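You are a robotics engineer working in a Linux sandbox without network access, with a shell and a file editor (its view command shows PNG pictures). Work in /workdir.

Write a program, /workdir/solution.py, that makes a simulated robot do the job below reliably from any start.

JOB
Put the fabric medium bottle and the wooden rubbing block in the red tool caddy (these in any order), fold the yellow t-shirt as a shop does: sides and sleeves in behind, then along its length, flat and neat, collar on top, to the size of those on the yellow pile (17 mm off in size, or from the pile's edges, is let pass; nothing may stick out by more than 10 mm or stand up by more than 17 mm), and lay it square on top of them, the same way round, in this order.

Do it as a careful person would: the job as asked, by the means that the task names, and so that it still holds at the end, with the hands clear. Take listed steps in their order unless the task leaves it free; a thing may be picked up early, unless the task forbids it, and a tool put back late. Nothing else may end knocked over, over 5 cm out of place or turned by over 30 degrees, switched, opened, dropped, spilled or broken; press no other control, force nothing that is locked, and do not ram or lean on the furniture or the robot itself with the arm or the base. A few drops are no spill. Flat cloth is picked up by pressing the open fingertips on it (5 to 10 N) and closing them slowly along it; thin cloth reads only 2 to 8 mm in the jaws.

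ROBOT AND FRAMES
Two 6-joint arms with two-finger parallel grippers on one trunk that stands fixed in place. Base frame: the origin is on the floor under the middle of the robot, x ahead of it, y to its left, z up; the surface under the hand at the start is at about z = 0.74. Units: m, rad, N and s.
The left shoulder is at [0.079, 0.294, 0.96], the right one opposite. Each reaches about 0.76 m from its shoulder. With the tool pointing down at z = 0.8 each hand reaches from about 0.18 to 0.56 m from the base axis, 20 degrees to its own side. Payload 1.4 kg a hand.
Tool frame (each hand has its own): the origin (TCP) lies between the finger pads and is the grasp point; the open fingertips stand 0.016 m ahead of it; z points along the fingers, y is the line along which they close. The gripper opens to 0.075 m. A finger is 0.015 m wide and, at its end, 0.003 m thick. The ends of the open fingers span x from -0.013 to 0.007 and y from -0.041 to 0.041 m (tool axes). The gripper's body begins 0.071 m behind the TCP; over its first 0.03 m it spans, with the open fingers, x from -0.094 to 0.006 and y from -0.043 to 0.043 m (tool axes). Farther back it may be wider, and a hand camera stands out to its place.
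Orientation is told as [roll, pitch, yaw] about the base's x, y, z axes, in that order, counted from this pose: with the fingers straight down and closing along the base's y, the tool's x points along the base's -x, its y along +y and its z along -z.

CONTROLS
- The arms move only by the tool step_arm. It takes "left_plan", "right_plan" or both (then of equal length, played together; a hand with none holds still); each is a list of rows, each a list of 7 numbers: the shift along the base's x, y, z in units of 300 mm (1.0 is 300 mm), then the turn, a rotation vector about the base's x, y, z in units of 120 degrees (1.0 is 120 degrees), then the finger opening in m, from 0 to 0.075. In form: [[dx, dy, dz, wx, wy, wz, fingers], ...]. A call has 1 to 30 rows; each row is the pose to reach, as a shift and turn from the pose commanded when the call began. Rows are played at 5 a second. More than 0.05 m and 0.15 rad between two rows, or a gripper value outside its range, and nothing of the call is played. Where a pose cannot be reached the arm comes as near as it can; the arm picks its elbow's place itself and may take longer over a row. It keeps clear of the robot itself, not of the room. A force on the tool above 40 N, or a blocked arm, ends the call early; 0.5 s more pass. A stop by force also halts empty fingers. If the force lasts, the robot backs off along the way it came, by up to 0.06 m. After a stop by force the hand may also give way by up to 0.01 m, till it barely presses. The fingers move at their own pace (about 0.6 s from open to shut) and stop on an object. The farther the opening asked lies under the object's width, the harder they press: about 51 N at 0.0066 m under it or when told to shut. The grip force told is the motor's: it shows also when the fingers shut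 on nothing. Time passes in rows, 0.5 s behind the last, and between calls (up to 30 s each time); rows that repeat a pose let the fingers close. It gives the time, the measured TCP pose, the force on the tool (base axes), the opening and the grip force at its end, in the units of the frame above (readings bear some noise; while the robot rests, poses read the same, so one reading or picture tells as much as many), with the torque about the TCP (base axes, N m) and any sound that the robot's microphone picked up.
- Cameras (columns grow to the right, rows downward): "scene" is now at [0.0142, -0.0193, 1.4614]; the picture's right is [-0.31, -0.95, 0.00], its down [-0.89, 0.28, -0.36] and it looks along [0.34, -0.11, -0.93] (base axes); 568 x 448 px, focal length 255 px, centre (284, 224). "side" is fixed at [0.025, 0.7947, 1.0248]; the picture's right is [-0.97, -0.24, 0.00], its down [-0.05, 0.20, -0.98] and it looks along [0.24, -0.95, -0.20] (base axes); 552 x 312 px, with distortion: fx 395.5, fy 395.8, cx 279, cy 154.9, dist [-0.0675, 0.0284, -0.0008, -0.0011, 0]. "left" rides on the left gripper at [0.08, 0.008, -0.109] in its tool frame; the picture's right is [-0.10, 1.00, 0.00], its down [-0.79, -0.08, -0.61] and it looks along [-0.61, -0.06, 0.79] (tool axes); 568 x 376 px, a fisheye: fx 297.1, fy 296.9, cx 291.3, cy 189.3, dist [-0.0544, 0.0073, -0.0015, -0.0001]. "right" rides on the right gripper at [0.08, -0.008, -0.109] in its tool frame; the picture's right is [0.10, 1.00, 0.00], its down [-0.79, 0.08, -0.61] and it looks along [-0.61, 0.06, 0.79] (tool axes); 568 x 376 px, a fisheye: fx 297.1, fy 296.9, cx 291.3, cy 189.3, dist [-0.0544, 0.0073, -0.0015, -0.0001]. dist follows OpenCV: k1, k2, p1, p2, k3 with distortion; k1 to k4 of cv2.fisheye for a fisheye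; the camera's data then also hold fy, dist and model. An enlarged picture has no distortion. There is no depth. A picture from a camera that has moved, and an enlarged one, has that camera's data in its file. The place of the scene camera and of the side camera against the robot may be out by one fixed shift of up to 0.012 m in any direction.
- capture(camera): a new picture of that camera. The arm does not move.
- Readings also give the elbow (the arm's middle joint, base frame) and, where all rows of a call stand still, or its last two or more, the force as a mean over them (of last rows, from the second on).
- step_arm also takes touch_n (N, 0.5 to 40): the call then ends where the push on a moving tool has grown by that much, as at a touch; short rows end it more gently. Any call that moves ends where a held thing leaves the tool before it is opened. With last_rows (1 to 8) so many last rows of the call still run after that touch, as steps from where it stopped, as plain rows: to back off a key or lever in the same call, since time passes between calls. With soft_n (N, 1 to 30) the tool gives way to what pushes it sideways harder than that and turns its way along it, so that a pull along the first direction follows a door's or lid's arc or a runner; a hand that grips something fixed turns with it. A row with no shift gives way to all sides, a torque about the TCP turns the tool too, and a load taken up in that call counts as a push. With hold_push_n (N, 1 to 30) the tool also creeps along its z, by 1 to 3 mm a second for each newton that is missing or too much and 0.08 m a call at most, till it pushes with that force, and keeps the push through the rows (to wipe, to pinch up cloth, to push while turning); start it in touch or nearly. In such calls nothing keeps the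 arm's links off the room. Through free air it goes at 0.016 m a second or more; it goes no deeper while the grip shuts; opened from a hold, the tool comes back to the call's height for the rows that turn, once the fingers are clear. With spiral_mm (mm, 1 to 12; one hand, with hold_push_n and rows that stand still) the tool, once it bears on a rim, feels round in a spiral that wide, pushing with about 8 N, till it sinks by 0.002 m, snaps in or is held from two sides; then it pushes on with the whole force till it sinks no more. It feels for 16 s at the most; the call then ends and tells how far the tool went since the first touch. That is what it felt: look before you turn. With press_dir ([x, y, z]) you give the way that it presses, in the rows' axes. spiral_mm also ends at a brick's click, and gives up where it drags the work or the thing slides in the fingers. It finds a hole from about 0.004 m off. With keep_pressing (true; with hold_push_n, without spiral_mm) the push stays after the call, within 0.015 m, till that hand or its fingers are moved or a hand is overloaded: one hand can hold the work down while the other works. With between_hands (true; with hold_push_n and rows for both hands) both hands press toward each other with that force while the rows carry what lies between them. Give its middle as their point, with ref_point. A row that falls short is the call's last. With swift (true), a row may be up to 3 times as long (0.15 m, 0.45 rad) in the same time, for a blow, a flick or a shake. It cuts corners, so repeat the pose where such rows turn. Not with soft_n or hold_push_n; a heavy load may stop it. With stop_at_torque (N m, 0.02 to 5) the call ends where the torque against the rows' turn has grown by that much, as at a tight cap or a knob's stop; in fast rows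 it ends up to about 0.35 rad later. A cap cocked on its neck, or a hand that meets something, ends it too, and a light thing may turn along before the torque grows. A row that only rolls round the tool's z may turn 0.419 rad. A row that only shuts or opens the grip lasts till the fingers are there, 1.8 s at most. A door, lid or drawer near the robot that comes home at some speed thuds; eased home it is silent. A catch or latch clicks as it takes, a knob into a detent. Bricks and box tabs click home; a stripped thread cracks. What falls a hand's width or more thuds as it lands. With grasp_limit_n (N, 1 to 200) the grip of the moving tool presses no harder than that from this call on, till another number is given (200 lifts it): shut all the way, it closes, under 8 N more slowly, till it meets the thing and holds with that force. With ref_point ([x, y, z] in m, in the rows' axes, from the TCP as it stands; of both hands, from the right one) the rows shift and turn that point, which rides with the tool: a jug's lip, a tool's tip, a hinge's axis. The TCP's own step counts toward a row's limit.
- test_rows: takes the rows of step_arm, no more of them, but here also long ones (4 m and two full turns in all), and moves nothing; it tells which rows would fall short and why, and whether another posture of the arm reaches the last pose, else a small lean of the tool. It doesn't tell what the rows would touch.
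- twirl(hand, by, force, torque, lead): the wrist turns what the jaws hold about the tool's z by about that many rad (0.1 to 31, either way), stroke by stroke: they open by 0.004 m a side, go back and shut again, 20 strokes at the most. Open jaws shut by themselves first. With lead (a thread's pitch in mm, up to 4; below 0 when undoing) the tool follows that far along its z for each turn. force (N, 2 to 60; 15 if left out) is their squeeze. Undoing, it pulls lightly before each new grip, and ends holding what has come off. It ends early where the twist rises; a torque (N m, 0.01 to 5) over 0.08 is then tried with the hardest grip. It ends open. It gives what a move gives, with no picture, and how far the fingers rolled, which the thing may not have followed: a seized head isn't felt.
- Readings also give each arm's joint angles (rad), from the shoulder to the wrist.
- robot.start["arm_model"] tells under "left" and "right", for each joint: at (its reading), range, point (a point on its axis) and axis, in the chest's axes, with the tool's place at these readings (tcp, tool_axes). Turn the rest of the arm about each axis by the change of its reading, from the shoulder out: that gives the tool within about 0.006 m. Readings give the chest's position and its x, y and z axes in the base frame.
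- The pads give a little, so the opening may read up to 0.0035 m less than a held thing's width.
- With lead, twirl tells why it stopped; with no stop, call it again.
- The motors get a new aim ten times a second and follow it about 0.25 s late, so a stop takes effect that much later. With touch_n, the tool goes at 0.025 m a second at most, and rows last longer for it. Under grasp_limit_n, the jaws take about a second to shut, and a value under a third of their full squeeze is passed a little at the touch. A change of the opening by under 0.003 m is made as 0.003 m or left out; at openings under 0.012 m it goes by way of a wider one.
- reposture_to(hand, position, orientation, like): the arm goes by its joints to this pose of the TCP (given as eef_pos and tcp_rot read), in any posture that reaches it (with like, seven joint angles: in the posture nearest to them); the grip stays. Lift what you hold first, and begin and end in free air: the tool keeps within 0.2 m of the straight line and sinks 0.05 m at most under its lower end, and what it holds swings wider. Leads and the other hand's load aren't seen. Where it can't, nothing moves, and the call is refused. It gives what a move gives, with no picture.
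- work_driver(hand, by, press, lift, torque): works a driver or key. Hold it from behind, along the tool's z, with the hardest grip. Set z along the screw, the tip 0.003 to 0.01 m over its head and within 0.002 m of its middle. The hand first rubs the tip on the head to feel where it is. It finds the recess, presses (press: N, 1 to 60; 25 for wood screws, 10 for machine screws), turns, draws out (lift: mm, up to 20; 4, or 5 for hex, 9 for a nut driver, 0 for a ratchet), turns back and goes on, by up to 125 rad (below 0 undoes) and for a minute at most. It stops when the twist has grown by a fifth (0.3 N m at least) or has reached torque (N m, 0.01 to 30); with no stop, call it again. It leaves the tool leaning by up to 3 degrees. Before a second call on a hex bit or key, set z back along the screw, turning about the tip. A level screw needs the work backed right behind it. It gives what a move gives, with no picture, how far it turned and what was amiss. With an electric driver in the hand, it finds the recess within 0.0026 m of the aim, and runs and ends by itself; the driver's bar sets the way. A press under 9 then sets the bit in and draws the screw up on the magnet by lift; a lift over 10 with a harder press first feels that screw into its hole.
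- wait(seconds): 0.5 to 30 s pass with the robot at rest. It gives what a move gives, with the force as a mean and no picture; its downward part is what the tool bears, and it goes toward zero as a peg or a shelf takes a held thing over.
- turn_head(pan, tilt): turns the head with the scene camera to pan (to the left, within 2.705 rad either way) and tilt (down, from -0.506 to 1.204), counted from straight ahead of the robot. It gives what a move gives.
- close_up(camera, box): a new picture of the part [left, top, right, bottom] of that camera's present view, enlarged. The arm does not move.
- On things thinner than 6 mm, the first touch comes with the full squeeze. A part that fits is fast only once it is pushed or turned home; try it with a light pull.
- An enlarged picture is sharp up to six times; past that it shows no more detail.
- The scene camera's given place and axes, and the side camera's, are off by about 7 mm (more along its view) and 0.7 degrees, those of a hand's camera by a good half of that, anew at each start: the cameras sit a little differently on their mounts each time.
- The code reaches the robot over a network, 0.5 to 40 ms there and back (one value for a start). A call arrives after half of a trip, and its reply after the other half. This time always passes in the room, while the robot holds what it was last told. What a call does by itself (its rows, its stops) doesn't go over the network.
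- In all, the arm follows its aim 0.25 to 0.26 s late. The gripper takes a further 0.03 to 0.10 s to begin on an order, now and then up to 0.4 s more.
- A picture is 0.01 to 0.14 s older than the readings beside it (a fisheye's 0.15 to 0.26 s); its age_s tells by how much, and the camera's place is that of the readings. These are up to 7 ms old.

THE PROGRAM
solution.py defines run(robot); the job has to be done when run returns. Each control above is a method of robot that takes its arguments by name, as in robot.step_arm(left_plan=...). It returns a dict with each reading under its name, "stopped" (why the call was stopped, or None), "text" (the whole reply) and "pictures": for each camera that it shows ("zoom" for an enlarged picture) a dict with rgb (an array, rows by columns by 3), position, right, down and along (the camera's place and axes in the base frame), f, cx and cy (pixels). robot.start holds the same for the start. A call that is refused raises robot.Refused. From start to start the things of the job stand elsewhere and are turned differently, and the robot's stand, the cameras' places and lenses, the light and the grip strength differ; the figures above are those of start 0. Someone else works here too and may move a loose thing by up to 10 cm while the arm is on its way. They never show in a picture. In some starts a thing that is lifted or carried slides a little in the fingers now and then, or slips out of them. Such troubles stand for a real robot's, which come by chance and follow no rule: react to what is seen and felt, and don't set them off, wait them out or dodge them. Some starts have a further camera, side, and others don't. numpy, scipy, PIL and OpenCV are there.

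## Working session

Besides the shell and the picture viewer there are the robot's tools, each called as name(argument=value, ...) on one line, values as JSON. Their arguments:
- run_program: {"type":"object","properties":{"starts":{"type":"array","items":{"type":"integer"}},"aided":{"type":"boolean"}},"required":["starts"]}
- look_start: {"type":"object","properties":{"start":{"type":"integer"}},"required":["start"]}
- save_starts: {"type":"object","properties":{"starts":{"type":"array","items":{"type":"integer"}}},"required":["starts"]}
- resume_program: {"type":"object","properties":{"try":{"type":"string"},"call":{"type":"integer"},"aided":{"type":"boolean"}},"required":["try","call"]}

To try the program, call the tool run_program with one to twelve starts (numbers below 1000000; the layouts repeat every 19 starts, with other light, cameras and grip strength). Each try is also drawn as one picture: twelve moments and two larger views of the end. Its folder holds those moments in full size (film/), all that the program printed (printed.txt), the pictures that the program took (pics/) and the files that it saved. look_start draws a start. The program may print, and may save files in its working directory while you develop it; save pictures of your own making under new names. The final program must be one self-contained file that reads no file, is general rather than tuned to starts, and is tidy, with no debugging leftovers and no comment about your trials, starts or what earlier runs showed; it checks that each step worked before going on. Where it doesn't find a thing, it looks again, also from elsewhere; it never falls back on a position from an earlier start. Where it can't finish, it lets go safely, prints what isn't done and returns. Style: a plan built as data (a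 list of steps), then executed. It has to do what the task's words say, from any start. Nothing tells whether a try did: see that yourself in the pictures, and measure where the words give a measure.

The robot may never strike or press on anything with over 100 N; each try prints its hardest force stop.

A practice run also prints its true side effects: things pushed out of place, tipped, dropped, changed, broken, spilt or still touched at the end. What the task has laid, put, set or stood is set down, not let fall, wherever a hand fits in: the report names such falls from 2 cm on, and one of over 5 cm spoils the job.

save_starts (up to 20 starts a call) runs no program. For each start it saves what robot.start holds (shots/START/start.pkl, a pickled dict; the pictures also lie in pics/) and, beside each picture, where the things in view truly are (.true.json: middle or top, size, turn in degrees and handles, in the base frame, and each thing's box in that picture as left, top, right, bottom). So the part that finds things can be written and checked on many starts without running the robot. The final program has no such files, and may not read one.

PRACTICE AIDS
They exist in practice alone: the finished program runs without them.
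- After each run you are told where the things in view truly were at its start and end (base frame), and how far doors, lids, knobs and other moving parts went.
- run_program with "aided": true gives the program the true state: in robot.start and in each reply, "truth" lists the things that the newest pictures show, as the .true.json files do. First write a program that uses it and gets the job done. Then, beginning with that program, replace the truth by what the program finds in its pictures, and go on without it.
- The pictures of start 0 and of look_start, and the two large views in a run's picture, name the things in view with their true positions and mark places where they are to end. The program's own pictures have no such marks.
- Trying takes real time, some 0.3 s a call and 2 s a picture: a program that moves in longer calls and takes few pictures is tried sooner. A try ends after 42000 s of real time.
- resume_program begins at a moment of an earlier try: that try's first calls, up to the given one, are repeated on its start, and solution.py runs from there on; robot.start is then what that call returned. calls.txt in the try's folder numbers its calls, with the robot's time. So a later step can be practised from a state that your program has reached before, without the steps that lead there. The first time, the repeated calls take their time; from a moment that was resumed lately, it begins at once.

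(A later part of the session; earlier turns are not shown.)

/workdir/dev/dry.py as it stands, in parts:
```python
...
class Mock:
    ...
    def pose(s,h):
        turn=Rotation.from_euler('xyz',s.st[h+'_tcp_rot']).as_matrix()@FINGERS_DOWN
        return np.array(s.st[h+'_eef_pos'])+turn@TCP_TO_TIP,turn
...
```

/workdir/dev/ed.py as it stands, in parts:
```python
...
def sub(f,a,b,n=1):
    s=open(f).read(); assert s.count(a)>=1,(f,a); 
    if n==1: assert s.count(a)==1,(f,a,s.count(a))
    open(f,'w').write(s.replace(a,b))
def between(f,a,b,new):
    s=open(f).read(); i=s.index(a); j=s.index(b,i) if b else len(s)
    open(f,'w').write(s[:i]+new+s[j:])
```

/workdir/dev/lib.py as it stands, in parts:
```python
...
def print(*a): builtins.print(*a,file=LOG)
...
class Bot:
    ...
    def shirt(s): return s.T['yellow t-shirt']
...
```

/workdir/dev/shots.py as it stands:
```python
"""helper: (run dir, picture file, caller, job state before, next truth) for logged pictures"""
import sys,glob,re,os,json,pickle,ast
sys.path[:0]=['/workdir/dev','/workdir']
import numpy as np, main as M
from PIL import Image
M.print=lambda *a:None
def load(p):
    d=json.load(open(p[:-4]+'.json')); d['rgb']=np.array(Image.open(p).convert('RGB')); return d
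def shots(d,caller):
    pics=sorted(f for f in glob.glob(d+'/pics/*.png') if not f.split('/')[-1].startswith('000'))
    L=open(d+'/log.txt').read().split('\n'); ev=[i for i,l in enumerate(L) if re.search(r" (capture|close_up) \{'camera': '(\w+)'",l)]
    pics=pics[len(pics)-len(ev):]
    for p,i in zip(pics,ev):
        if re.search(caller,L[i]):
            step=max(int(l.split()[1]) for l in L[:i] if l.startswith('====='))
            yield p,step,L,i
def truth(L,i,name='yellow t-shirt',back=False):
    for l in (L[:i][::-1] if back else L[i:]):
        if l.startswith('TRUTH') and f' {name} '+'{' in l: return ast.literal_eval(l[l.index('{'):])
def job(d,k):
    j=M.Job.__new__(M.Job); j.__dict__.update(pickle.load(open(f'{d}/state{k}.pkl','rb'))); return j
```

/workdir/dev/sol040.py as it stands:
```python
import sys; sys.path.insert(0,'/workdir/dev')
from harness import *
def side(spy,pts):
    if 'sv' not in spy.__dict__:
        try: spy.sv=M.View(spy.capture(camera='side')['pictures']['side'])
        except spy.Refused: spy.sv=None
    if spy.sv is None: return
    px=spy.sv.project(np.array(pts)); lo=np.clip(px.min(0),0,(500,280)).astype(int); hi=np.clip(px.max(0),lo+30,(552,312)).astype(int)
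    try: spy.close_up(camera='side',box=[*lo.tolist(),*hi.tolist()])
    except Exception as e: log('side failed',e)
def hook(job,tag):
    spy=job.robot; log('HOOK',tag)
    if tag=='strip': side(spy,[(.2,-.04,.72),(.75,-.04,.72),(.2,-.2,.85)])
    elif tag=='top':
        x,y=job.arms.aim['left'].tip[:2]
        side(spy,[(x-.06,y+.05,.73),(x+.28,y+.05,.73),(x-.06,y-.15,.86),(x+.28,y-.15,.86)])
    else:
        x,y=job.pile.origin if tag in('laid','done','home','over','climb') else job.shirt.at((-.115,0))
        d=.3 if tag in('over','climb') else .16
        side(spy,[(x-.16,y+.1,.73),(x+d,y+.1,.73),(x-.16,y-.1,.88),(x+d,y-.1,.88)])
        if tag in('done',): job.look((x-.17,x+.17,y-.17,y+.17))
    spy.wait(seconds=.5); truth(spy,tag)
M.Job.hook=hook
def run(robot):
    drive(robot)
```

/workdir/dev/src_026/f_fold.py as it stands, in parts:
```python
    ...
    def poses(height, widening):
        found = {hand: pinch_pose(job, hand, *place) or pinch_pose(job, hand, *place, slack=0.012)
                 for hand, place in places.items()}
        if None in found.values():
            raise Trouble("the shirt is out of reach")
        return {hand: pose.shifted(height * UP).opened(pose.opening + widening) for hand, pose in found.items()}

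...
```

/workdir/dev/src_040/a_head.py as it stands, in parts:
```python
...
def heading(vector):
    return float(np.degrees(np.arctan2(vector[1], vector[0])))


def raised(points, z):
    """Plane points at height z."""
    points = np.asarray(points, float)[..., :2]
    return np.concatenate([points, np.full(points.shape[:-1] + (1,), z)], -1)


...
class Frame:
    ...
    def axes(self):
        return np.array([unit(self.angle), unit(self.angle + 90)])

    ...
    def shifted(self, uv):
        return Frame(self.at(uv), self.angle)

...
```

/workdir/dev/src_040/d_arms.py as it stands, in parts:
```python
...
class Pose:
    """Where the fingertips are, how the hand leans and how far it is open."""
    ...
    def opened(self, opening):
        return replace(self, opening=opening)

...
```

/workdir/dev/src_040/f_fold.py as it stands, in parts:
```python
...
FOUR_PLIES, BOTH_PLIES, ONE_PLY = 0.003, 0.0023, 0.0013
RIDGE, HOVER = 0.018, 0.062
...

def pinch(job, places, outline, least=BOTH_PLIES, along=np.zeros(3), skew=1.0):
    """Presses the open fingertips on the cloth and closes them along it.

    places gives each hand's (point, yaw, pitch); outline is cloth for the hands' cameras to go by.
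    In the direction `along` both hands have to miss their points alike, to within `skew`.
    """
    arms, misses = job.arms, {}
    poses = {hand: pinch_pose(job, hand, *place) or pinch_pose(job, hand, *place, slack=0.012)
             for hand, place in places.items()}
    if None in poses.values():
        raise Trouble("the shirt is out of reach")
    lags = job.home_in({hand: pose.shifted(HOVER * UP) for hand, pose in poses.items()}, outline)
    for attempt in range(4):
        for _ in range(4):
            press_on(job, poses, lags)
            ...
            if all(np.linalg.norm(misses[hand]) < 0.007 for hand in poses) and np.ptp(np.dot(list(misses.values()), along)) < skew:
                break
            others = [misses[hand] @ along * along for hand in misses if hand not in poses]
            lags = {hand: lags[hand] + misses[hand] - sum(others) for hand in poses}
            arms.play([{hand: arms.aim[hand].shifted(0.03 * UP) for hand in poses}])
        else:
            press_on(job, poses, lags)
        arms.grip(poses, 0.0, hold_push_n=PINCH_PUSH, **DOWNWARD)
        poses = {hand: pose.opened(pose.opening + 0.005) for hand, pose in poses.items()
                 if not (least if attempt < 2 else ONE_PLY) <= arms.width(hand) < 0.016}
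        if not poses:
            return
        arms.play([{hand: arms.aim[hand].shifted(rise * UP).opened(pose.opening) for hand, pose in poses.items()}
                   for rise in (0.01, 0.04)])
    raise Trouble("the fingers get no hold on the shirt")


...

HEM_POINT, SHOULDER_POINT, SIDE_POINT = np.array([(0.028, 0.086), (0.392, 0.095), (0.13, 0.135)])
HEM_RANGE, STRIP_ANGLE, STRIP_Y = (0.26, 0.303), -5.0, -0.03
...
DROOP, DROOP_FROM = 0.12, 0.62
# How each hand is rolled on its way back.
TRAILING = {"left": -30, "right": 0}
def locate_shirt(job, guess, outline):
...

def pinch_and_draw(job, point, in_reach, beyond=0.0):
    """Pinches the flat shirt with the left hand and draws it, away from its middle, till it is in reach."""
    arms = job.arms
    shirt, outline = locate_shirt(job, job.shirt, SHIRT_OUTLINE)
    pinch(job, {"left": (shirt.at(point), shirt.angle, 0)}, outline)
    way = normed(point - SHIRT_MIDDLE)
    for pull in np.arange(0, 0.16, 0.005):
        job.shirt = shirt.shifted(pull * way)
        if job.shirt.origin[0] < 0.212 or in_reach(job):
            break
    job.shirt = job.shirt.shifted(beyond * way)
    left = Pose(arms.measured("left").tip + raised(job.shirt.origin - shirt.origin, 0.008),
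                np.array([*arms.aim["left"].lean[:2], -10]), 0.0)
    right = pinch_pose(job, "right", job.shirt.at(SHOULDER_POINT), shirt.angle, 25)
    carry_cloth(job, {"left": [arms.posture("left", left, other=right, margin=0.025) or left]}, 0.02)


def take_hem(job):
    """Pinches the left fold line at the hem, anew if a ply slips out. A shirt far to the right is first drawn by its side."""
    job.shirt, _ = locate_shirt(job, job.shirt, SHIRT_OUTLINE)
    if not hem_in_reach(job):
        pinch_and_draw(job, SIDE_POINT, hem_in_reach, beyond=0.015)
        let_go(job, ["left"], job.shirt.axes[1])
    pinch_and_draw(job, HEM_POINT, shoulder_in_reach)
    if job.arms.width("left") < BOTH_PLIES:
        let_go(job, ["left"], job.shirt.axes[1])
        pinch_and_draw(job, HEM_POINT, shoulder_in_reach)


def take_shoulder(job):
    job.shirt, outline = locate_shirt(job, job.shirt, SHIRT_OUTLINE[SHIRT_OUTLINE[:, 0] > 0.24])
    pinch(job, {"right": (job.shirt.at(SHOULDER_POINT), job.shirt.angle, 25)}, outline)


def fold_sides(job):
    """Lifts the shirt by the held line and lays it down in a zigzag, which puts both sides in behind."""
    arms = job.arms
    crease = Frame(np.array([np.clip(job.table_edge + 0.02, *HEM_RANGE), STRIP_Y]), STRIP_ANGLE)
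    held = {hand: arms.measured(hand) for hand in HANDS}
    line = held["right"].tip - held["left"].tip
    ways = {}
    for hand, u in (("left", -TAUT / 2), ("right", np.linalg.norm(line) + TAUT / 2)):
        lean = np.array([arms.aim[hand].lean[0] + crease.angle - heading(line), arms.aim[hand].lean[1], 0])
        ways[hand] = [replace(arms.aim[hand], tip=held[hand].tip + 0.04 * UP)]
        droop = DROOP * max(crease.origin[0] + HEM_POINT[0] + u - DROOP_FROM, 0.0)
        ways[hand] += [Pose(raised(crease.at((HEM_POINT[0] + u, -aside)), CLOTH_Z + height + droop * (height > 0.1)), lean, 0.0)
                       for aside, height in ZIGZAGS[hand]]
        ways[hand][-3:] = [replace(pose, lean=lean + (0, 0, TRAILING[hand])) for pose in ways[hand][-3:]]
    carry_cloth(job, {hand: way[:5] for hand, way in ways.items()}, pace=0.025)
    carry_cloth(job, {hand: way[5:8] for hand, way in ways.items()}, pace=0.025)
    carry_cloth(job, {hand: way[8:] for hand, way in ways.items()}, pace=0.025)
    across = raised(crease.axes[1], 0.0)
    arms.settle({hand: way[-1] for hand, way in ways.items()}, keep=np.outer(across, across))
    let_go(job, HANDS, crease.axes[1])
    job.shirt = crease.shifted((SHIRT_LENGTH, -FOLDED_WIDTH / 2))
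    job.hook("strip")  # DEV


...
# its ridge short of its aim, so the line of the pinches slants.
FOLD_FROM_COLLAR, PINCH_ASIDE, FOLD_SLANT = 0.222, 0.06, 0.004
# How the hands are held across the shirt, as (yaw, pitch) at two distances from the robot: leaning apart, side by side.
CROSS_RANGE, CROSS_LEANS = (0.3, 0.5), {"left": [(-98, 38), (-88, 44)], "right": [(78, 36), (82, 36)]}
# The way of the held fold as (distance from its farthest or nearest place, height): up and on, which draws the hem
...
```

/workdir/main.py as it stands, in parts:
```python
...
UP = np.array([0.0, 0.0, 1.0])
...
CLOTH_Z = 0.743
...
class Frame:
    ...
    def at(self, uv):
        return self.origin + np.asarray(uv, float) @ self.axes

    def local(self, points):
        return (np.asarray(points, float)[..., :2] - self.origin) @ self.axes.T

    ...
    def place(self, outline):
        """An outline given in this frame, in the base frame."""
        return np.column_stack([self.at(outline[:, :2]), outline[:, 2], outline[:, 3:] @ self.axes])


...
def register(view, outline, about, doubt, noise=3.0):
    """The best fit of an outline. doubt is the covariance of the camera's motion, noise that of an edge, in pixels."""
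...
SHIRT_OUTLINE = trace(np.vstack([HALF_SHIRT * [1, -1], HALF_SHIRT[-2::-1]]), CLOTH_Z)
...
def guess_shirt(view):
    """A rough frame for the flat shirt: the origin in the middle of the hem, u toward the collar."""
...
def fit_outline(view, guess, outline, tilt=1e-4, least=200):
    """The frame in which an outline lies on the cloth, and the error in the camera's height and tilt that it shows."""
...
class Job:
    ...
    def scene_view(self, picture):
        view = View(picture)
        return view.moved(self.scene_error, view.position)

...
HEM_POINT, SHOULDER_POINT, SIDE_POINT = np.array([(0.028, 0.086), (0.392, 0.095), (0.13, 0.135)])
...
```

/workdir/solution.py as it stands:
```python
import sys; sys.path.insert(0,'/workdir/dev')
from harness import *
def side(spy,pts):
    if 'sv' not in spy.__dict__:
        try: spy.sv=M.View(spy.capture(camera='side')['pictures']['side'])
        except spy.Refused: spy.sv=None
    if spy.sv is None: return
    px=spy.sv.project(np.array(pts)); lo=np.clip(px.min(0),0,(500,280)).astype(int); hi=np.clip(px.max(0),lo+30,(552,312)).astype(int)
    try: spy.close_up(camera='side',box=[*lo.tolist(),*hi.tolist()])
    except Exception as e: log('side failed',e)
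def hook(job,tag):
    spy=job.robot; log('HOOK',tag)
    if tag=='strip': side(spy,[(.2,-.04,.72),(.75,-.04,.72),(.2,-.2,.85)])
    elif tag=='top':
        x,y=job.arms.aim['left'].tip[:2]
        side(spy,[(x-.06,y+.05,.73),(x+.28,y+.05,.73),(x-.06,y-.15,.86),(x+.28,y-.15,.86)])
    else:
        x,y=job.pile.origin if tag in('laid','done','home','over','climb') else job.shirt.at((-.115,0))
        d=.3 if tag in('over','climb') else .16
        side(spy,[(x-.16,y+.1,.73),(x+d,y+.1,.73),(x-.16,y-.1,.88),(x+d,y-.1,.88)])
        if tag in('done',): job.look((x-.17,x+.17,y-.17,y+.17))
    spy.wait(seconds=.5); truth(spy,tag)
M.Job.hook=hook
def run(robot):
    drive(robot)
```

```bash
cd /workdir/dev && cat > an103.py <<'E'
from shots import *
from main import *
from builtins import print
for d in sorted(glob.glob('/workdir/runs/03[6-9]_*')+glob.glob('/workdir/runs/040_*')):
    if not os.path.exists(d+'/state2.pkl') and not os.path.exists(d+'/state0.pkl'): continue
    try: j=job(d,0)
    except Exception as e: continue
    S=[s for s in shots(d,"locate_shirt") if s[1]==3]
    if len(S)<3 and '040' not in d: continue
    p,step,L,i=S[-1]; v=j.scene_view(load(p)); g=guess_shirt(v) or j.shirt
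    a=fit_outline(v,g,SHIRT_OUTLINE)[0]; out=d[14:]+' n=%d'%len(S)
    for lim in(.08,.12,.2):
        f=register(v,a.place(SHIRT_OUTLINE[SHIRT_OUTLINE[:,0]<lim]),v.position,np.diag([.03,.03,1e-4,1e-4,1e-4,.1])**2)
        b=fit_outline(v,a,SHIRT_OUTLINE[SHIRT_OUTLINE[:,0]<lim],least=50)[0]
        out+=' | %s %.1f m=%d'%((a.local(b.at(HEM_POINT))-HEM_POINT).round(3),b.angle-a.angle,f.matched)
    print(out)
E
python3 an103.py; cat ed.py; cat e040.py | head -20
```

```text
038_start14 n=3 | [0.013 0.018] -3.6 m=348 | [0.013 0.017] -3.6 m=344 | [0.013 0.012] -3.7 m=368
038_start40 n=3 | [0.006 0.   ] -1.0 m=362 | [ 0.006 -0.001] -1.0 m=352 | [ 0.006 -0.001] -1.1 m=388
039_start52 n=3 | [ 0.001 -0.002] -0.1 m=370 | [ 0.001 -0.002] -0.1 m=362 | [ 0.001 -0.002] -0.1 m=364
039_start59 n=3 | [-0.001 -0.   ] 0.9 m=490 | [-0.001 -0.   ] 0.9 m=546 | [-0.001 -0.   ] 0.9 m=588
040_start49 n=2 | [ 0. -0.] -0.0 m=450 | [ 0. -0.] -0.0 m=548 | [ 0. -0.] -0.0 m=702
040_start60 n=2 | [ 0. -0.] -0.0 m=488 | [ 0. -0.] -0.0 m=532 | [0. 0.] -0.0 m=702
040_start66 n=2 | [ 0. -0.] -0.1 m=516 | [ 0. -0.] -0.1 m=562 | [0. 0.] -0.0 m=698
040_start74 n=2 | [ 0. -0.] -0.0 m=466 | [ 0. -0.] -0.0 m=532 | [ 0. -0.] -0.0 m=692
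040_start78 n=3 | [0.009 0.021] -3.1 m=282 | [0.008 0.003] -3.0 m=310 | [0.008 0.008] -2.9 m=332
040_start80 n=2 | [ 0. -0.] -0.0 m=524 | [ 0. -0.] -0.0 m=594 | [0. 0.] -0.0 m=694
import re
def sub(f,a,b,n=1):
    s=open(f).read(); assert s.count(a)>=1,(f,a); 
    if n==1: assert s.count(a)==1,(f,a,s.count(a))
    open(f,'w').write(s.replace(a,b))
def between(f,a,b,new):
    s=open(f).read(); i=s.index(a); j=s.index(b,i) if b else len(s)
    open(f,'w').write(s[:i]+new+s[j:])
import sys; sys.path.insert(0,'dev')
from ed import *
A,E_,F='src/a_head.py','src/e_job.py','src/f_fold.py'
sub(A,'''    def place(self, outline):''','''    def outside(self, size, points):
        """How far some points lie outside a rectangle round the origin; below zero if they are inside it."""
        beyond = abs(self.local(points)) - np.divide(size, 2)
        return np.linalg.norm(np.maximum(beyond, 0), axis=-1) + np.minimum(beyond.max(-1), 0)

    def place(self, outline):''')

# ---- caddy
between(E_,'def in_caddy','def look_for','''def in_caddy(job, frame):
    return job.caddy.outside(CADDY_SIZE, frame.origin) < -0.015


''')
between(E_,'def finger_room','def roomiest','''def finger_room(job, thing, grip):
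    """The least gap from the open fingers, set round `grip`, to the caddy's walls, the robot and the other thing."""
    fingers = grip.at([(0, side * (thing.opening / 2 + 0.003)) for side in (1, -1)])
    others = [frame.outside(other.size, fingers) for other, frame in job.things.items() if frame and other is not thing]
```

```bash
cd /workdir && cat > dev/e041.py <<'E'
import sys; sys.path.insert(0,'dev')
from ed import *
F='src/f_fold.py'
sub(F,'''def pinch(job, places, outline, least=BOTH_PLIES, along=np.zeros(3), skew=1.0):''','''def pinch(job, places, outline, least=BOTH_PLIES, along=np.zeros(3), skew=1.0, inward=np.zeros(2)):''')
sub(F,'''    In the direction `along` both hands have to miss their points alike, to within `skew`.
''','''    In the direction `along` both hands have to miss their points alike, to within `skew`.
    A hand that gets too little tries again, opened wider and shifted by `inward`.
''')
sub(F,'''        poses = {hand: pose.opened(pose.opening + 0.005) for hand, pose in poses.items()
''','''        poses = {hand: pose.opened(pose.opening + 0.005).shifted(raised(inward, 0.0)) for hand, pose in poses.items()
''')
between(F,'HEM_POINT, SHOULDER_POINT','# How each hand is rolled','''# The strip tapers toward the hem, so that the hem half is hidden behind the collar half in the end.
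HEM_POINT, SHOULDER_POINT, SIDE_POINT = np.array([(0.028, 0.078), (0.392, 0.095), (0.13, 0.135)])
HEM_END, COLLAR_END = SHIRT_OUTLINE[SHIRT_OUTLINE[:, 0] < 0.12], SHIRT_OUTLINE[SHIRT_OUTLINE[:, 0] > 0.24]
HEM_RANGE, STRIP_ANGLE, STRIP_Y = (0.26, 0.303), -2.8, -0.044
TAUT, RETRY_INWARD = 0.012, 0.006
# Each hand's way as (distance to the right of where it ends, height): up till the shirt hangs free, down to
# the right so that the right side lies face down, and back over it so that the left side goes under.
ZIGZAGS = {"left": [(-0.115, 0.35)] * 4 + [(-0.04, 0.311), (0.088, 0.231), (0.207, 0.138),
                                            (0.168, 0.138), (0.083, 0.045), (0.055, 0.024), (RIDGE, 0.012)],
           "right": [(-0.056, 0.355)] * 4 + [(0.029, 0.316), (0.162, 0.236), (0.26, 0.172),
                                             (0.221, 0.172), (0.1, 0.055), (0.06, 0.026), (RIDGE, 0.012)]}
# A hand in the air droops by this part of its reach beyond some distance.
DROOP, DROOP_FROM = 0.12, 0.66
''')
sub(F,'''def pinch_and_draw(job, point, in_reach, beyond=0.0):''','''def pinch_and_draw(job, point, part, in_reach, beyond=0.0):''')
sub(F,'''    shirt, outline = locate_shirt(job, job.shirt, SHIRT_OUTLINE)
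    pinch(job, {"left": (shirt.at(point), shirt.angle, 0)}, outline)
''','''    shirt, outline = locate_shirt(job, job.shirt, part)
    pinch(job, {"left": (shirt.at(point), shirt.angle, 0)}, outline, inward=RETRY_INWARD * shirt.axes[0])
''')
sub(F,'pinch_and_draw(job, SIDE_POINT, hem_in_reach','pinch_and_draw(job, SIDE_POINT, SHIRT_OUTLINE, hem_in_reach')
sub(F,'pinch_and_draw(job, HEM_POINT, shoulder_in_reach)','pinch_and_draw(job, HEM_POINT, HEM_END, shoulder_in_reach)',2)
sub(F,'''SHIRT_OUTLINE[SHIRT_OUTLINE[:, 0] > 0.24])
    pinch(job, {"right": (job.shirt.at(SHOULDER_POINT), job.shirt.angle, 25)}, outline)''','''COLLAR_END)
    pinch(job, {"right": (job.shirt.at(SHOULDER_POINT), job.shirt.angle, 25)}, outline, inward=-RETRY_INWARD * job.shirt.axes[0])''')
between(F,'''    ways = {}
    for hand, u in (("left", -TAUT''','''        ways[hand][-3:] =''','''    span, start = np.linalg.norm(line) + TAUT, crease.shifted((HEM_POINT[0] - TAUT / 2, 0))
    shortenings = span - np.sqrt(span ** 2 - np.square(np.subtract(*ZIGZAGS.values())).sum(1))
    ways = {}
    for hand, places in (("left", shortenings), ("right", np.full_like(shortenings, span))):
        lean = np.array([arms.aim[hand].lean[0] + crease.angle - heading(line), arms.aim[hand].lean[1], 0])
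        droop = DROOP * max(start.origin[0] + places[0] - DROOP_FROM, 0.0)
        ways[hand] = [replace(arms.aim[hand], tip=held[hand].tip + 0.04 * UP)]
        ways[hand] += [Pose(raised(start.at((u, -aside)), CLOTH_Z + height + droop * (height > 0.1)), lean, 0.0)
                       for u, (aside, height) in zip(places, ZIGZAGS[hand])]
''')
sub(F,'FOLD_SLANT = 0.222, 0.06, 0.004','FOLD_SLANT = 0.222, 0.06, 0.006')
sub(F,'"right": [(78, 36), (82, 36)]','"right": [(78, 36), (78, 36)]')
E
python3 dev/e041.py && sh dev/build.sh && cat dev/dry.py | head -150
```

```text
"""kinematic dry run of the cloth steps with vision stubbed"""
import sys,pickle,time; sys.path[:0]=['/workdir/dev','/workdir']
import numpy as np, main as M
from main import *
np.set_printoptions(precision=3,suppress=True,linewidth=190)
XY=[(.193,-.14),(.243,-.19),(.293,-.29),(.193,-.19),(.343,-.14),(.193,-.19),(.243,-.14),(.293,-.19),(.293,-.24),(.343,-.19),(.243,-.19),(.243,-.24),(.193,-.24),(.343,-.14),(.293,-.29),(.243,-.24),(.293,-.14),(.193,-.24),(.193,-.09)]
P=[(.338,-.506,10),(.424,-.567,-5),(.425,-.682,3),(.321,-.572,14),(.444,-.469,-2),(.379,-.571,-4),(.395,-.537,-5),(.44,-.583,-4),(.416,-.618,8),(.498,-.587,1),(.368,-.542,-5),(.406,-.611,10),(.345,-.611,5),(.501,-.533,5),(.483,-.669,-10),(.394,-.614,-16),(.391,-.537,-1),(.324,-.644,5),(.404,-.485,-1)]
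LAY={k:XY[k]+P[k] for k in range(19)}; LAY[98]=(.343,-.24,.51,-.64,8); LAY[99]=(.293,-.29,.49,-.69,-12)
V='-v' in sys.argv; Q='-q' in sys.argv
class Mock:
    class Refused(Exception): pass
    def __init__(s):
        s.start=pickle.load(open('/workdir/shots/0/start.pkl','rb')); s.st=dict(s.start,stopped=None,text=''); s.t=0; s.reset()
    def reset(s): s.stat=dict(slackL=9,slackR=9,gap=9,room=9,turn=0)
    def pose(s,h):
        turn=Rotation.from_euler('xyz',s.st[h+'_tcp_rot']).as_matrix()@FINGERS_DOWN
        return np.array(s.st[h+'_eef_pos'])+turn@TCP_TO_TIP,turn
    def test_rows(s,**k): return {'text':'every row is in reach'}
    def reposture_to(s,hand,position,orientation,like):
        s.st[hand+'_eef_pos']=np.array(position); s.st[hand+'_tcp_rot']=np.array(orientation); s.cmd.pop(hand,None); return dict(s.st)
    cmd={}
    def step_arm(s,**kw):
        hs=[h for h in HANDS if h+'_plan' in kw]; base={h:(np.array(s.st[h+'_eef_pos'])-s.cmd.pop(h,0)*UP,Rotation.from_euler('xyz',s.st[h+'_tcp_rot'])) for h in hs}
        n=len(kw[hs[0]+'_plan'])
        for i in range(n):
            for h in hs:
                r=kw[h+'_plan'][i]; p=base[h][0]+np.array(r[:3])*.3; R=Rotation.from_rotvec(np.array(r[3:6])*np.radians(120))*base[h][1]
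                prev=np.array(kw[h+'_plan'][i-1]) if i else np.zeros(7)
                assert np.linalg.norm(np.array(r[:3])-prev[:3])*.3<.05,(h,i)
                turn=(R*Rotation.from_euler('xyz',s.st[h+'_tcp_rot']).inv()).magnitude(); assert turn<.15,turn
                s.st[h+'_eef_pos']=p; s.st[h+'_tcp_rot']=R.as_euler('xyz'); s.st[h+'_width']=max(r[6],.003); s.st[h+'_wrist_force']=[0,0,12]
                if 'hold_push_n' in kw: s.st[h+'_eef_pos']=p+((job.pile_top+.003 if action.__name__ in('fetch_pile',) else .7475)-s.pose(h)[0][2])*UP; s.cmd[h]=.006
            sh={h:arm_shape(h,s.pose(h)[0],s.pose(h)[1][None]) for h in HANDS}
            gap=(np.linalg.norm(sh['left'][0][0][:,None]-sh['right'][0][0],axis=2)-ARM_ROOM-ARM_ROOM[:,None]).min()
            room=min((np.linalg.norm((q:=sh[h][0][0][-len(PART_ROOM):])-np.clip(q,lo,hi),axis=1)-PART_ROOM).min() for h in HANDS for nm,(lo,hi) in [*job.arms.obstacles.items(),('p',PLATFORM)] if nm!='pile')
            if '-w' in sys.argv and room<-.004: print('      worst',action.__name__,min((round(float((r:=np.linalg.norm((q:=sh[h][0][0][-len(PART_ROOM):])-np.clip(q,lo,hi),axis=1)-PART_ROOM).min()),3),h,nm,int(r.argmin())) for h in HANDS for nm,(lo,hi) in [*job.arms.obstacles.items(),('p',PLATFORM)] if nm!='pile'),s.pose('left')[0])
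            for k,v in dict(slackL=sh['left'][1][0],slackR=sh['right'][1][0],gap=gap,room=room).items(): s.stat[k]=min(s.stat[k],round(float(v),3))
            if V and (i%3==2 or i==n-1 or min(sh[h][1][0] for h in hs)<.005):
                job.arms.reading=s.st; print('   ',*[f"{h[0]} {job.arms.measured(h).tip} {job.arms.measured(h).lean.round()} {s.st[h+'_width']:.3f}" for h in hs],round(gap,3),round(room,3),[round(float(sh[h][1][0]),3) for h in hs])
        s.t+=n*.2+.5; return dict(s.st)
M.print=lambda *a:None
exec(open('/workdir/dev/dry_stubs.py').read())
for k in [int(a) for a in sys.argv[1:] if a[0]!='-'] or LAY:
    x0,yc,px,py,pa=LAY[k]; m=Mock(); job=Job(m); job.arms.park(rise=0)
    job.shirt=Frame(np.array([x0,yc]),0.); job.table_edge=x0-.045; job.pile_home=Frame(np.array([px,py]),pa); job.set_pile(job.pile_home,PILE_Z)
    job.arms.obstacles['wall']=((-1,-2,0),(2,yc-.542,2)); job.avoid('caddy',np.array([x0+.155,yc+.385])+CORNERS*CADDY_SIZE,.78)
    job.avoid('bottle',np.array([x0+.105,yc+.393])+CORNERS*.024,.844)
    job.caddy=Frame(np.array([x0+.155,yc+.385]),0.)
    job.sight=lambda *a:None; job.hook=lambda *a:None
    print('==',k,LAY[k])
    for name,action,*a in PLAN[3:]:
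        m.reset(); t0=m.t; c0=time.process_time()
        if V: print(name)
        try: action(job,*a)
        except Trouble as e: print('  TROUBLE',name,e); break
        st=m.stat
        if not Q or min(st['slackL'],st['slackR'])<.012 or st['gap']<-.005 or st['room']<-.003:
            print(f'  {action.__name__:15s} t={m.t-t0:.0f} cpu={time.process_time()-c0:.1f}',m.stat,*([job.pile.origin,round(job.pile.angle)] if 'pile' in action.__name__ else [job.arms.aim[h].tip for h in HANDS]+[job.arms.aim[h].lean.round() for h in HANDS] if 'take' in action.__name__ else []))
```

```bash
cd /workdir && cat dev/dry_stubs.py; time python3 dev/dry.py -q 2>&1 | cut -c1-200
```

```text
E0=np.zeros((0,5))
M.locate_shirt=lambda job,g,o:(g,None); M.see_pile=lambda job,near:Frame(near,job.pile.angle if np.allclose(near,job.pile.origin) else job.shirt.angle)
def ms(job): job.marks=np.array([(0,0),(-.174,.017)]); return .184,E0
def mp(job): job.packet_length=.23; job.packet_edges=E0
M.measure_strip=ms; M.measure_packet=mp; M.near_end=lambda job,v:E0; M.pile_view=lambda job:None; M.fit_outline=lambda *a,**k:None
M.find_neck=lambda view,g,z:g.origin
def fp(job,e):
    job.__dict__['fp']=job.__dict__.get('fp',0)+1
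    if '-m' in sys.argv and job.fp in (2,5):
        job.set_pile(Frame(job.pile.at((-.03,0)),job.pile.angle+8),PILE_Z); return True
    return False
M.follow_pile=fp
def sp(job,near,z):
    if '-p' in sys.argv: print('      pile',job.pile.origin,round(job.pile.angle),job.arms.aim['right'].lean)
    return job.pile,None
M.see_print=sp
Job.look=lambda job,box:None
if '-l' in sys.argv:
    _pl=M.pressing_lean
    def pl(job,hand,point):
        r=_pl(job,hand,point)
        if hand=='left': print('   ',action.__name__,hand,point,r)
        return r
    M.pressing_lean=pl
# ---- frictionless pushing of the pile
import os
PH=dict(c=float(os.environ.get('C',.12)),off=float(os.environ.get('OFF',.007)),side=float(os.environ.get('SIDE',.1105)))
_sa=Mock.step_arm
def sa(s,**kw):
    if action.__name__!='return_pile' or 'right_plan' not in kw: return _sa(s,**kw)
    p0,R0=s.pose('right'); base=(np.array(s.st['right_eef_pos']),Rotation.from_euler('xyz',s.st['right_tcp_rot'])); r=_sa(s,**kw)
    if 'hold_push_n' in kw: return r
    F=[np.array([p0+k*.0375*R0[:,1] for k in(1,-1)])]
    for row in kw['right_plan']:
        R=(Rotation.from_rotvec(np.array(row[3:6])*np.radians(120))*base[1]).as_matrix()@FINGERS_DOWN
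        p=base[0]+np.array(row[:3])*.3+R@TCP_TO_TIP; F.append(np.array([p+k*.0375*R[:,1] for k in(1,-1)]))
    for a,b in zip(F,F[1:]):
        for t in np.linspace(0,1,40):
            f=a+t*(b-a)
            if f[:,2].mean()>.765: continue
            for _ in range(6):
                uv=s.true.local(f); pen=np.maximum(PH['side']-uv[:,1],0)*(abs(uv[:,0])<.115)*(uv[:,1]>.05)
                if pen.max()<1e-5: break
                d=pen.sum()*.4; m=-((uv[:,0]-PH['off'])*pen).sum()*.4/PH['c']**2
                c=s.true.at((PH['off'],-d)); s.true=Frame(c,s.true.angle+np.degrees(m)).shifted((-PH['off'],0))
    return r
Mock.step_arm=sa
def sp(job,near,z):
    m=job.robot
    if not hasattr(m,'true'): m.true=job.pile
    if '-p' in sys.argv: print('      pile',m.true.origin,round(m.true.angle),'thought',job.pile.origin,round(job.pile.angle))
    return m.true,None
M.see_print=sp
_ft=M.feel_for_table
def ft(job,pose):
    if '-p' in sys.argv: print('      start',job.pile.local(pose.tip),pose.lean.round(),'rim %.3f'%rim_room(job,pose))
    return _ft(job,pose)-.006
M.feel_for_table=ft
action=survey
== 0 (0.193, -0.14, 0.338, -0.506, 10)
== 1 (0.243, -0.19, 0.424, -0.567, -5)
== 2 (0.293, -0.29, 0.425, -0.682, 3)
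  push_shirt_out  t=20 cpu=0.7 {'slackL': 0.022, 'slackR': 0.044, 'gap': 0.024, 'room': -0.011, 'turn': 0}
== 3 (0.193, -0.19, 0.321, -0.572, 14)
== 4 (0.343, -0.14, 0.444, -0.469, -2)
== 5 (0.193, -0.19, 0.379, -0.571, -4)
== 6 (0.243, -0.14, 0.395, -0.537, -5)
== 7 (0.293, -0.19, 0.44, -0.583, -4)
== 8 (0.293, -0.24, 0.416, -0.618, 8)
== 9 (0.343, -0.19, 0.498, -0.587, 1)
  return_pile     t=58 cpu=3.1 {'slackL': 0.171, 'slackR': 0.0, 'gap': 0.169, 'room': 0.032, 'turn': 0} [ 0.496 -0.585] 4
== 10 (0.243, -0.19, 0.368, -0.542, -5)
== 11 (0.243, -0.24, 0.406, -0.611, 10)
  push_shirt_out  t=20 cpu=0.9 {'slackL': 0.023, 'slackR': 0.045, 'gap': 0.015, 'room': -0.008, 'turn': 0}
== 12 (0.193, -0.24, 0.345, -0.611, 5)
  push_shirt_out  t=20 cpu=1.0 {'slackL': 0.023, 'slackR': 0.045, 'gap': 0.024, 'room': -0.007, 'turn': 0}
== 13 (0.343, -0.14, 0.501, -0.533, 5)
== 14 (0.293, -0.29, 0.483, -0.669, -10)
  push_shirt_out  t=20 cpu=0.8 {'slackL': 0.022, 'slackR': 0.044, 'gap': 0.024, 'room': -0.011, 'turn': 0}
== 15 (0.243, -0.24, 0.394, -0.614, -16)
  push_shirt_out  t=20 cpu=1.0 {'slackL': 0.023, 'slackR': 0.045, 'gap': 0.015, 'room': -0.008, 'turn': 0}
== 16 (0.293, -0.14, 0.391, -0.537, -1)
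== 17 (0.193, -0.24, 0.324, -0.644, 5)
  push_shirt_out  t=20 cpu=1.4 {'slackL': 0.023, 'slackR': 0.045, 'gap': 0.024, 'room': -0.007, 'turn': 0}
== 18 (0.193, -0.09, 0.404, -0.485, -1)
== 98 (0.343, -0.24, 0.51, -0.64, 8)
== 99 (0.293, -0.29, 0.49, -0.69, -12)
  push_shirt_out  t=20 cpu=0.7 {'slackL': 0.022, 'slackR': 0.044, 'gap': 0.024, 'room': -0.011, 'turn': 0}
real	3m12.858s
user	3m12.089s
sys	0m0.922s
```

```bash
cd /workdir && cp -r src dev/src_041 && sed 's/    drive(robot)/    drive(robot,steps=range(10))/' dev/sol040.py > dev/sol041.py && cp dev/sol041.py solution.py
```

```text
(no output)
```

run_program(starts=[78,74,66,49,60,80], aided=true)

```text
start 78: the program ran to its end; ended at 85 s after 83 calls; force stops 0; side effects: none; picture: runs/041_start78/film.png
truly, at the start (base frame, m): fabric medium bottle middle [0.3, -0.044, 0.79], turned -109.0 degrees; tool caddy top [0.448, 0.095, 0.744], turned -90.0 degrees; wooden rubbing block middle [0.458, -0.025, 0.757], turned -112.0 degrees; yellow t-shirt middle [0.524, -0.29, 0.742], its own corners (two of the hem, then the upper outer ends) [[0.293, -0.123, 0.742], [0.293, -0.456, 0.742], [0.639, -0.542, 0.743], [0.639, -0.038, 0.743]], the middle of its top edge [0.727, -0.29, 0.742], 100% lying open; title plaque middle [0.568, 0.575, 0.767], turned -90.0 degrees; flank fin middle [0.628, 0.524, 0.771], turned -90.0 degrees; little crown middle [0.628, 0.625, 0.771], turned -90.0 degrees; winder middle [0.688, 0.53, 0.774], turned -90.0 degrees; slotted board middle [0.658, 0.575, 0.752], turned -90.0 degrees; red tool caddy middle [0.448, 0.095, 0.76], turned -90.0 degrees; flank fin middle [0.688, 0.619, 0.771], turned -90.0 degrees; tail fin middle [0.748, 0.521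, 0.78], turned -90.0 degrees
truly, at the end (base frame, m): fabric medium bottle middle [0.406, 0.101, 0.794], turned -81.0 degrees; tool caddy top [0.448, 0.095, 0.744], turned -90.0 degrees; wooden rubbing block middle [0.497, 0.094, 0.765], turned 137.0 degrees; yellow t-shirt middle [0.524, -0.29, 0.742], its own corners (two of the hem, then the upper outer ends) [[0.293, -0.123, 0.742], [0.293, -0.456, 0.742], [0.639, -0.542, 0.743], [0.639, -0.038, 0.743]], the middle of its top edge [0.727, -0.29, 0.742], 100% lying open; title plaque middle [0.568, 0.575, 0.767], turned -90.0 degrees
FAILED at 2 Trouble('the block is not in the caddy')

start 74: the program ran to its end; ended at 256 s after 242 calls; force stops 0; side effects: tee pile was pushed out of place; picture: runs/041_start74/film.png
truly, at the start (base frame, m): fabric medium bottle middle [0.247, -0.006, 0.79], turned -114.0 degrees; tool caddy top [0.348, 0.145, 0.744], turned -90.0 degrees; wooden rubbing block middle [0.443, 0.043, 0.757], turned -90.0 degrees; yellow t-shirt middle [0.424, -0.24, 0.742], its own corners (two of the hem, then the upper outer ends) [[0.193, -0.073, 0.742], [0.193, -0.406, 0.742], [0.539, -0.492, 0.743], [0.539, 0.012, 0.743]], the middle of its top edge [0.627, -0.24, 0.742], 100% lying open; red tool caddy middle [0.348, 0.145, 0.76], turned -90.0 degrees
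truly, at the end (base frame, m): fabric medium bottle middle [0.301, 0.155, 0.794], turned -84.0 degrees; tool caddy top [0.348, 0.147, 0.744], turned -89.0 degrees; wooden rubbing block middle [0.4, 0.148, 0.761], turned -78.0 degrees; yellow t-shirt middle [0.33, -0.109, 0.796], its own corners (two of the hem, then the upper outer ends) [[0.416, -0.098, 0.791], [0.426, -0.101, 0.789], [0.375, -0.037, 0.789], [0.373, -0.154, 0.798]], the middle of its top edge [0.438, -0.112, 0.784], 24% lying open; flank fin middle [0.528, 0.574, 0.771], turned -90.0 degrees; title plaque middle [0.468, 0.625, 0.767], turned -90.0 degrees

start 66: the program ran to its end; ended at 286 s after 269 calls; force stops 0; side effects: tee pile was pushed out of place; picture: runs/041_start66/film.png
truly, at the start (base frame, m): fabric medium bottle middle [0.438, 0.046, 0.79], turned -65.0 degrees; tool caddy top [0.498, 0.195, 0.744], turned -90.0 degrees; wooden rubbing block middle [0.526, 0.044, 0.757], turned -95.0 degrees; yellow t-shirt middle [0.574, -0.19, 0.742], its own corners (two of the hem, then the upper outer ends) [[0.343, -0.023, 0.742], [0.343, -0.356, 0.742], [0.689, -0.442, 0.743], [0.689, 0.062, 0.743]], the middle of its top edge [0.777, -0.19, 0.742], 100% lying open; red tool caddy middle [0.498, 0.195, 0.76], turned -90.0 degrees
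truly, at the end (base frame, m): fabric medium bottle middle [0.46, 0.192, 0.794], turned -52.0 degrees; tool caddy top [0.498, 0.195, 0.744], turned -90.0 degrees; wooden rubbing block middle [0.534, 0.184, 0.761], turned -68.0 degrees; yellow t-shirt middle [0.343, -0.063, 0.793], its own corners (two of the hem, then the upper outer ends) [[0.437, -0.021, 0.792], [0.442, -0.07, 0.791], [0.389, 0.006, 0.792], [0.382, -0.13, 0.796]], the middle of its top edge [0.455, -0.078, 0.786], 27% lying open

start 49: the program ran to its end; ended at 307 s after 288 calls; force stops 0; side effects: tee pile was pushed out of place; picture: runs/041_start49/film.png
truly, at the start (base frame, m): fabric medium bottle middle [0.247, -0.004, 0.79], turned -87.0 degrees; tool caddy top [0.398, 0.145, 0.744], turned -90.0 degrees; wooden rubbing block middle [0.406, 0.013, 0.757], turned -63.0 degrees; yellow t-shirt middle [0.474, -0.24, 0.742], its own corners (two of the hem, then the upper outer ends) [[0.243, -0.073, 0.742], [0.243, -0.406, 0.742], [0.589, -0.492, 0.743], [0.589, 0.012, 0.743]], the middle of its top edge [0.677, -0.24, 0.742], 100% lying open; red tool caddy middle [0.398, 0.145, 0.76], turned -90.0 degrees; folded yellow t-shirt middle [0.406, -0.611, 0.771], turned -80.0 degrees; folded yellow t-shirt middle [0.417, -0.599, 0.75], turned -82.0 degrees
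truly, at the end (base frame, m): fabric medium bottle middle [0.351, 0.155, 0.794], turned -54.0 degrees; tool caddy top [0.399, 0.145, 0.744], turned -90.0 degrees; wooden rubbing block middle [0.44, 0.142, 0.761], turned -76.0 degrees; yellow t-shirt middle [0.339, -0.174, 0.794], its own corners (two of the hem, then the upper outer ends) [[0.424, -0.161, 0.789], [0.435, -0.178, 0.791], [0.377, -0.093, 0.794], [0.397, -0.218, 0.801]], the middle of its top edge [0.448, -0.161, 0.784], 26% lying open; title plaque middle [0.518, 0.625, 0.767], turned -90.0 degrees; flank fin middle [0.578, 0.574, 0.771], turned -90.0 degrees

start 60: the program ran to its end; ended at 186 s after 163 calls; force stops 0; side effects: none; picture: runs/041_start60/film.png
truly, at the start (base frame, m): fabric medium bottle middle [0.197, 0.044, 0.79], turned -120.0 degrees; tool caddy top [0.348, 0.195, 0.744], turned -90.0 degrees; wooden rubbing block middle [0.294, 0.024, 0.757], turned -115.0 degrees; yellow t-shirt middle [0.424, -0.19, 0.742], its own corners (two of the hem, then the upper outer ends) [[0.193, -0.023, 0.742], [0.193, -0.356, 0.742], [0.539, -0.442, 0.743], [0.539, 0.062, 0.743]], the middle of its top edge [0.627, -0.19, 0.742], 100% lying open; red tool caddy middle [0.348, 0.195, 0.76], turned -90.0 degrees
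truly, at the end (base frame, m): fabric medium bottle middle [0.301, 0.205, 0.794], turned -127.0 degrees; tool caddy top [0.348, 0.195, 0.744], turned -90.0 degrees; wooden rubbing block middle [0.395, 0.192, 0.761], turned -78.0 degrees; yellow t-shirt middle [0.597, -0.1, 0.756], its own corners (two of the hem, then the upper outer ends) [[0.606, -0.136, 0.742], [0.641, -0.144, 0.741], [0.654, -0.036, 0.741], [0.646, -0.157, 0.772]], the middle of its top edge [0.712, -0.092, 0.742], 27% lying open; flank fin middle [0.528, 0.624, 0.771], turned -90.0 degrees; red tool caddy middle [0.348, 0.195, 0.76], turned -90.0 degrees; title plaque middle [0.468, 0.675, 0.767], turned -90.0 degrees
FAILED at 7 Trouble('the shirt does not lie face up')

start 80: the program ran to its end; ended at 253 s after 236 calls; force stops 0; side effects: tee pile was pushed out of place; picture: runs/041_start80/film.png
truly, at the start (base frame, m): fabric medium bottle middle [0.442, 0.109, 0.79], turned -67.0 degrees; tool caddy top [0.498, 0.245, 0.744], turned -90.0 degrees; wooden rubbing block middle [0.563, 0.14, 0.757], turned -83.0 degrees; yellow t-shirt middle [0.574, -0.14, 0.742], its own corners (two of the hem, then the upper outer ends) [[0.343, 0.027, 0.742], [0.343, -0.306, 0.742], [0.689, -0.392, 0.743], [0.689, 0.113, 0.743]], the middle of its top edge [0.777, -0.14, 0.742], 100% lying open; red tool caddy middle [0.498, 0.245, 0.76], turned -90.0 degrees
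truly, at the end (base frame, m): fabric medium bottle middle [0.455, 0.254, 0.794], turned -56.0 degrees; tool caddy top [0.498, 0.245, 0.744], turned -90.0 degrees; wooden rubbing block middle [0.539, 0.244, 0.761], turned -77.0 degrees; yellow t-shirt middle [0.339, -0.099, 0.794], its own corners (two of the hem, then the upper outer ends) [[0.446, -0.085, 0.79], [0.437, -0.121, 0.792], [0.375, -0.03, 0.791], [0.38, -0.164, 0.795]], the middle of its top edge [0.449, -0.099, 0.792], 25% lying open; red tool caddy middle [0.498, 0.245, 0.76], turned -90.0 degrees
```

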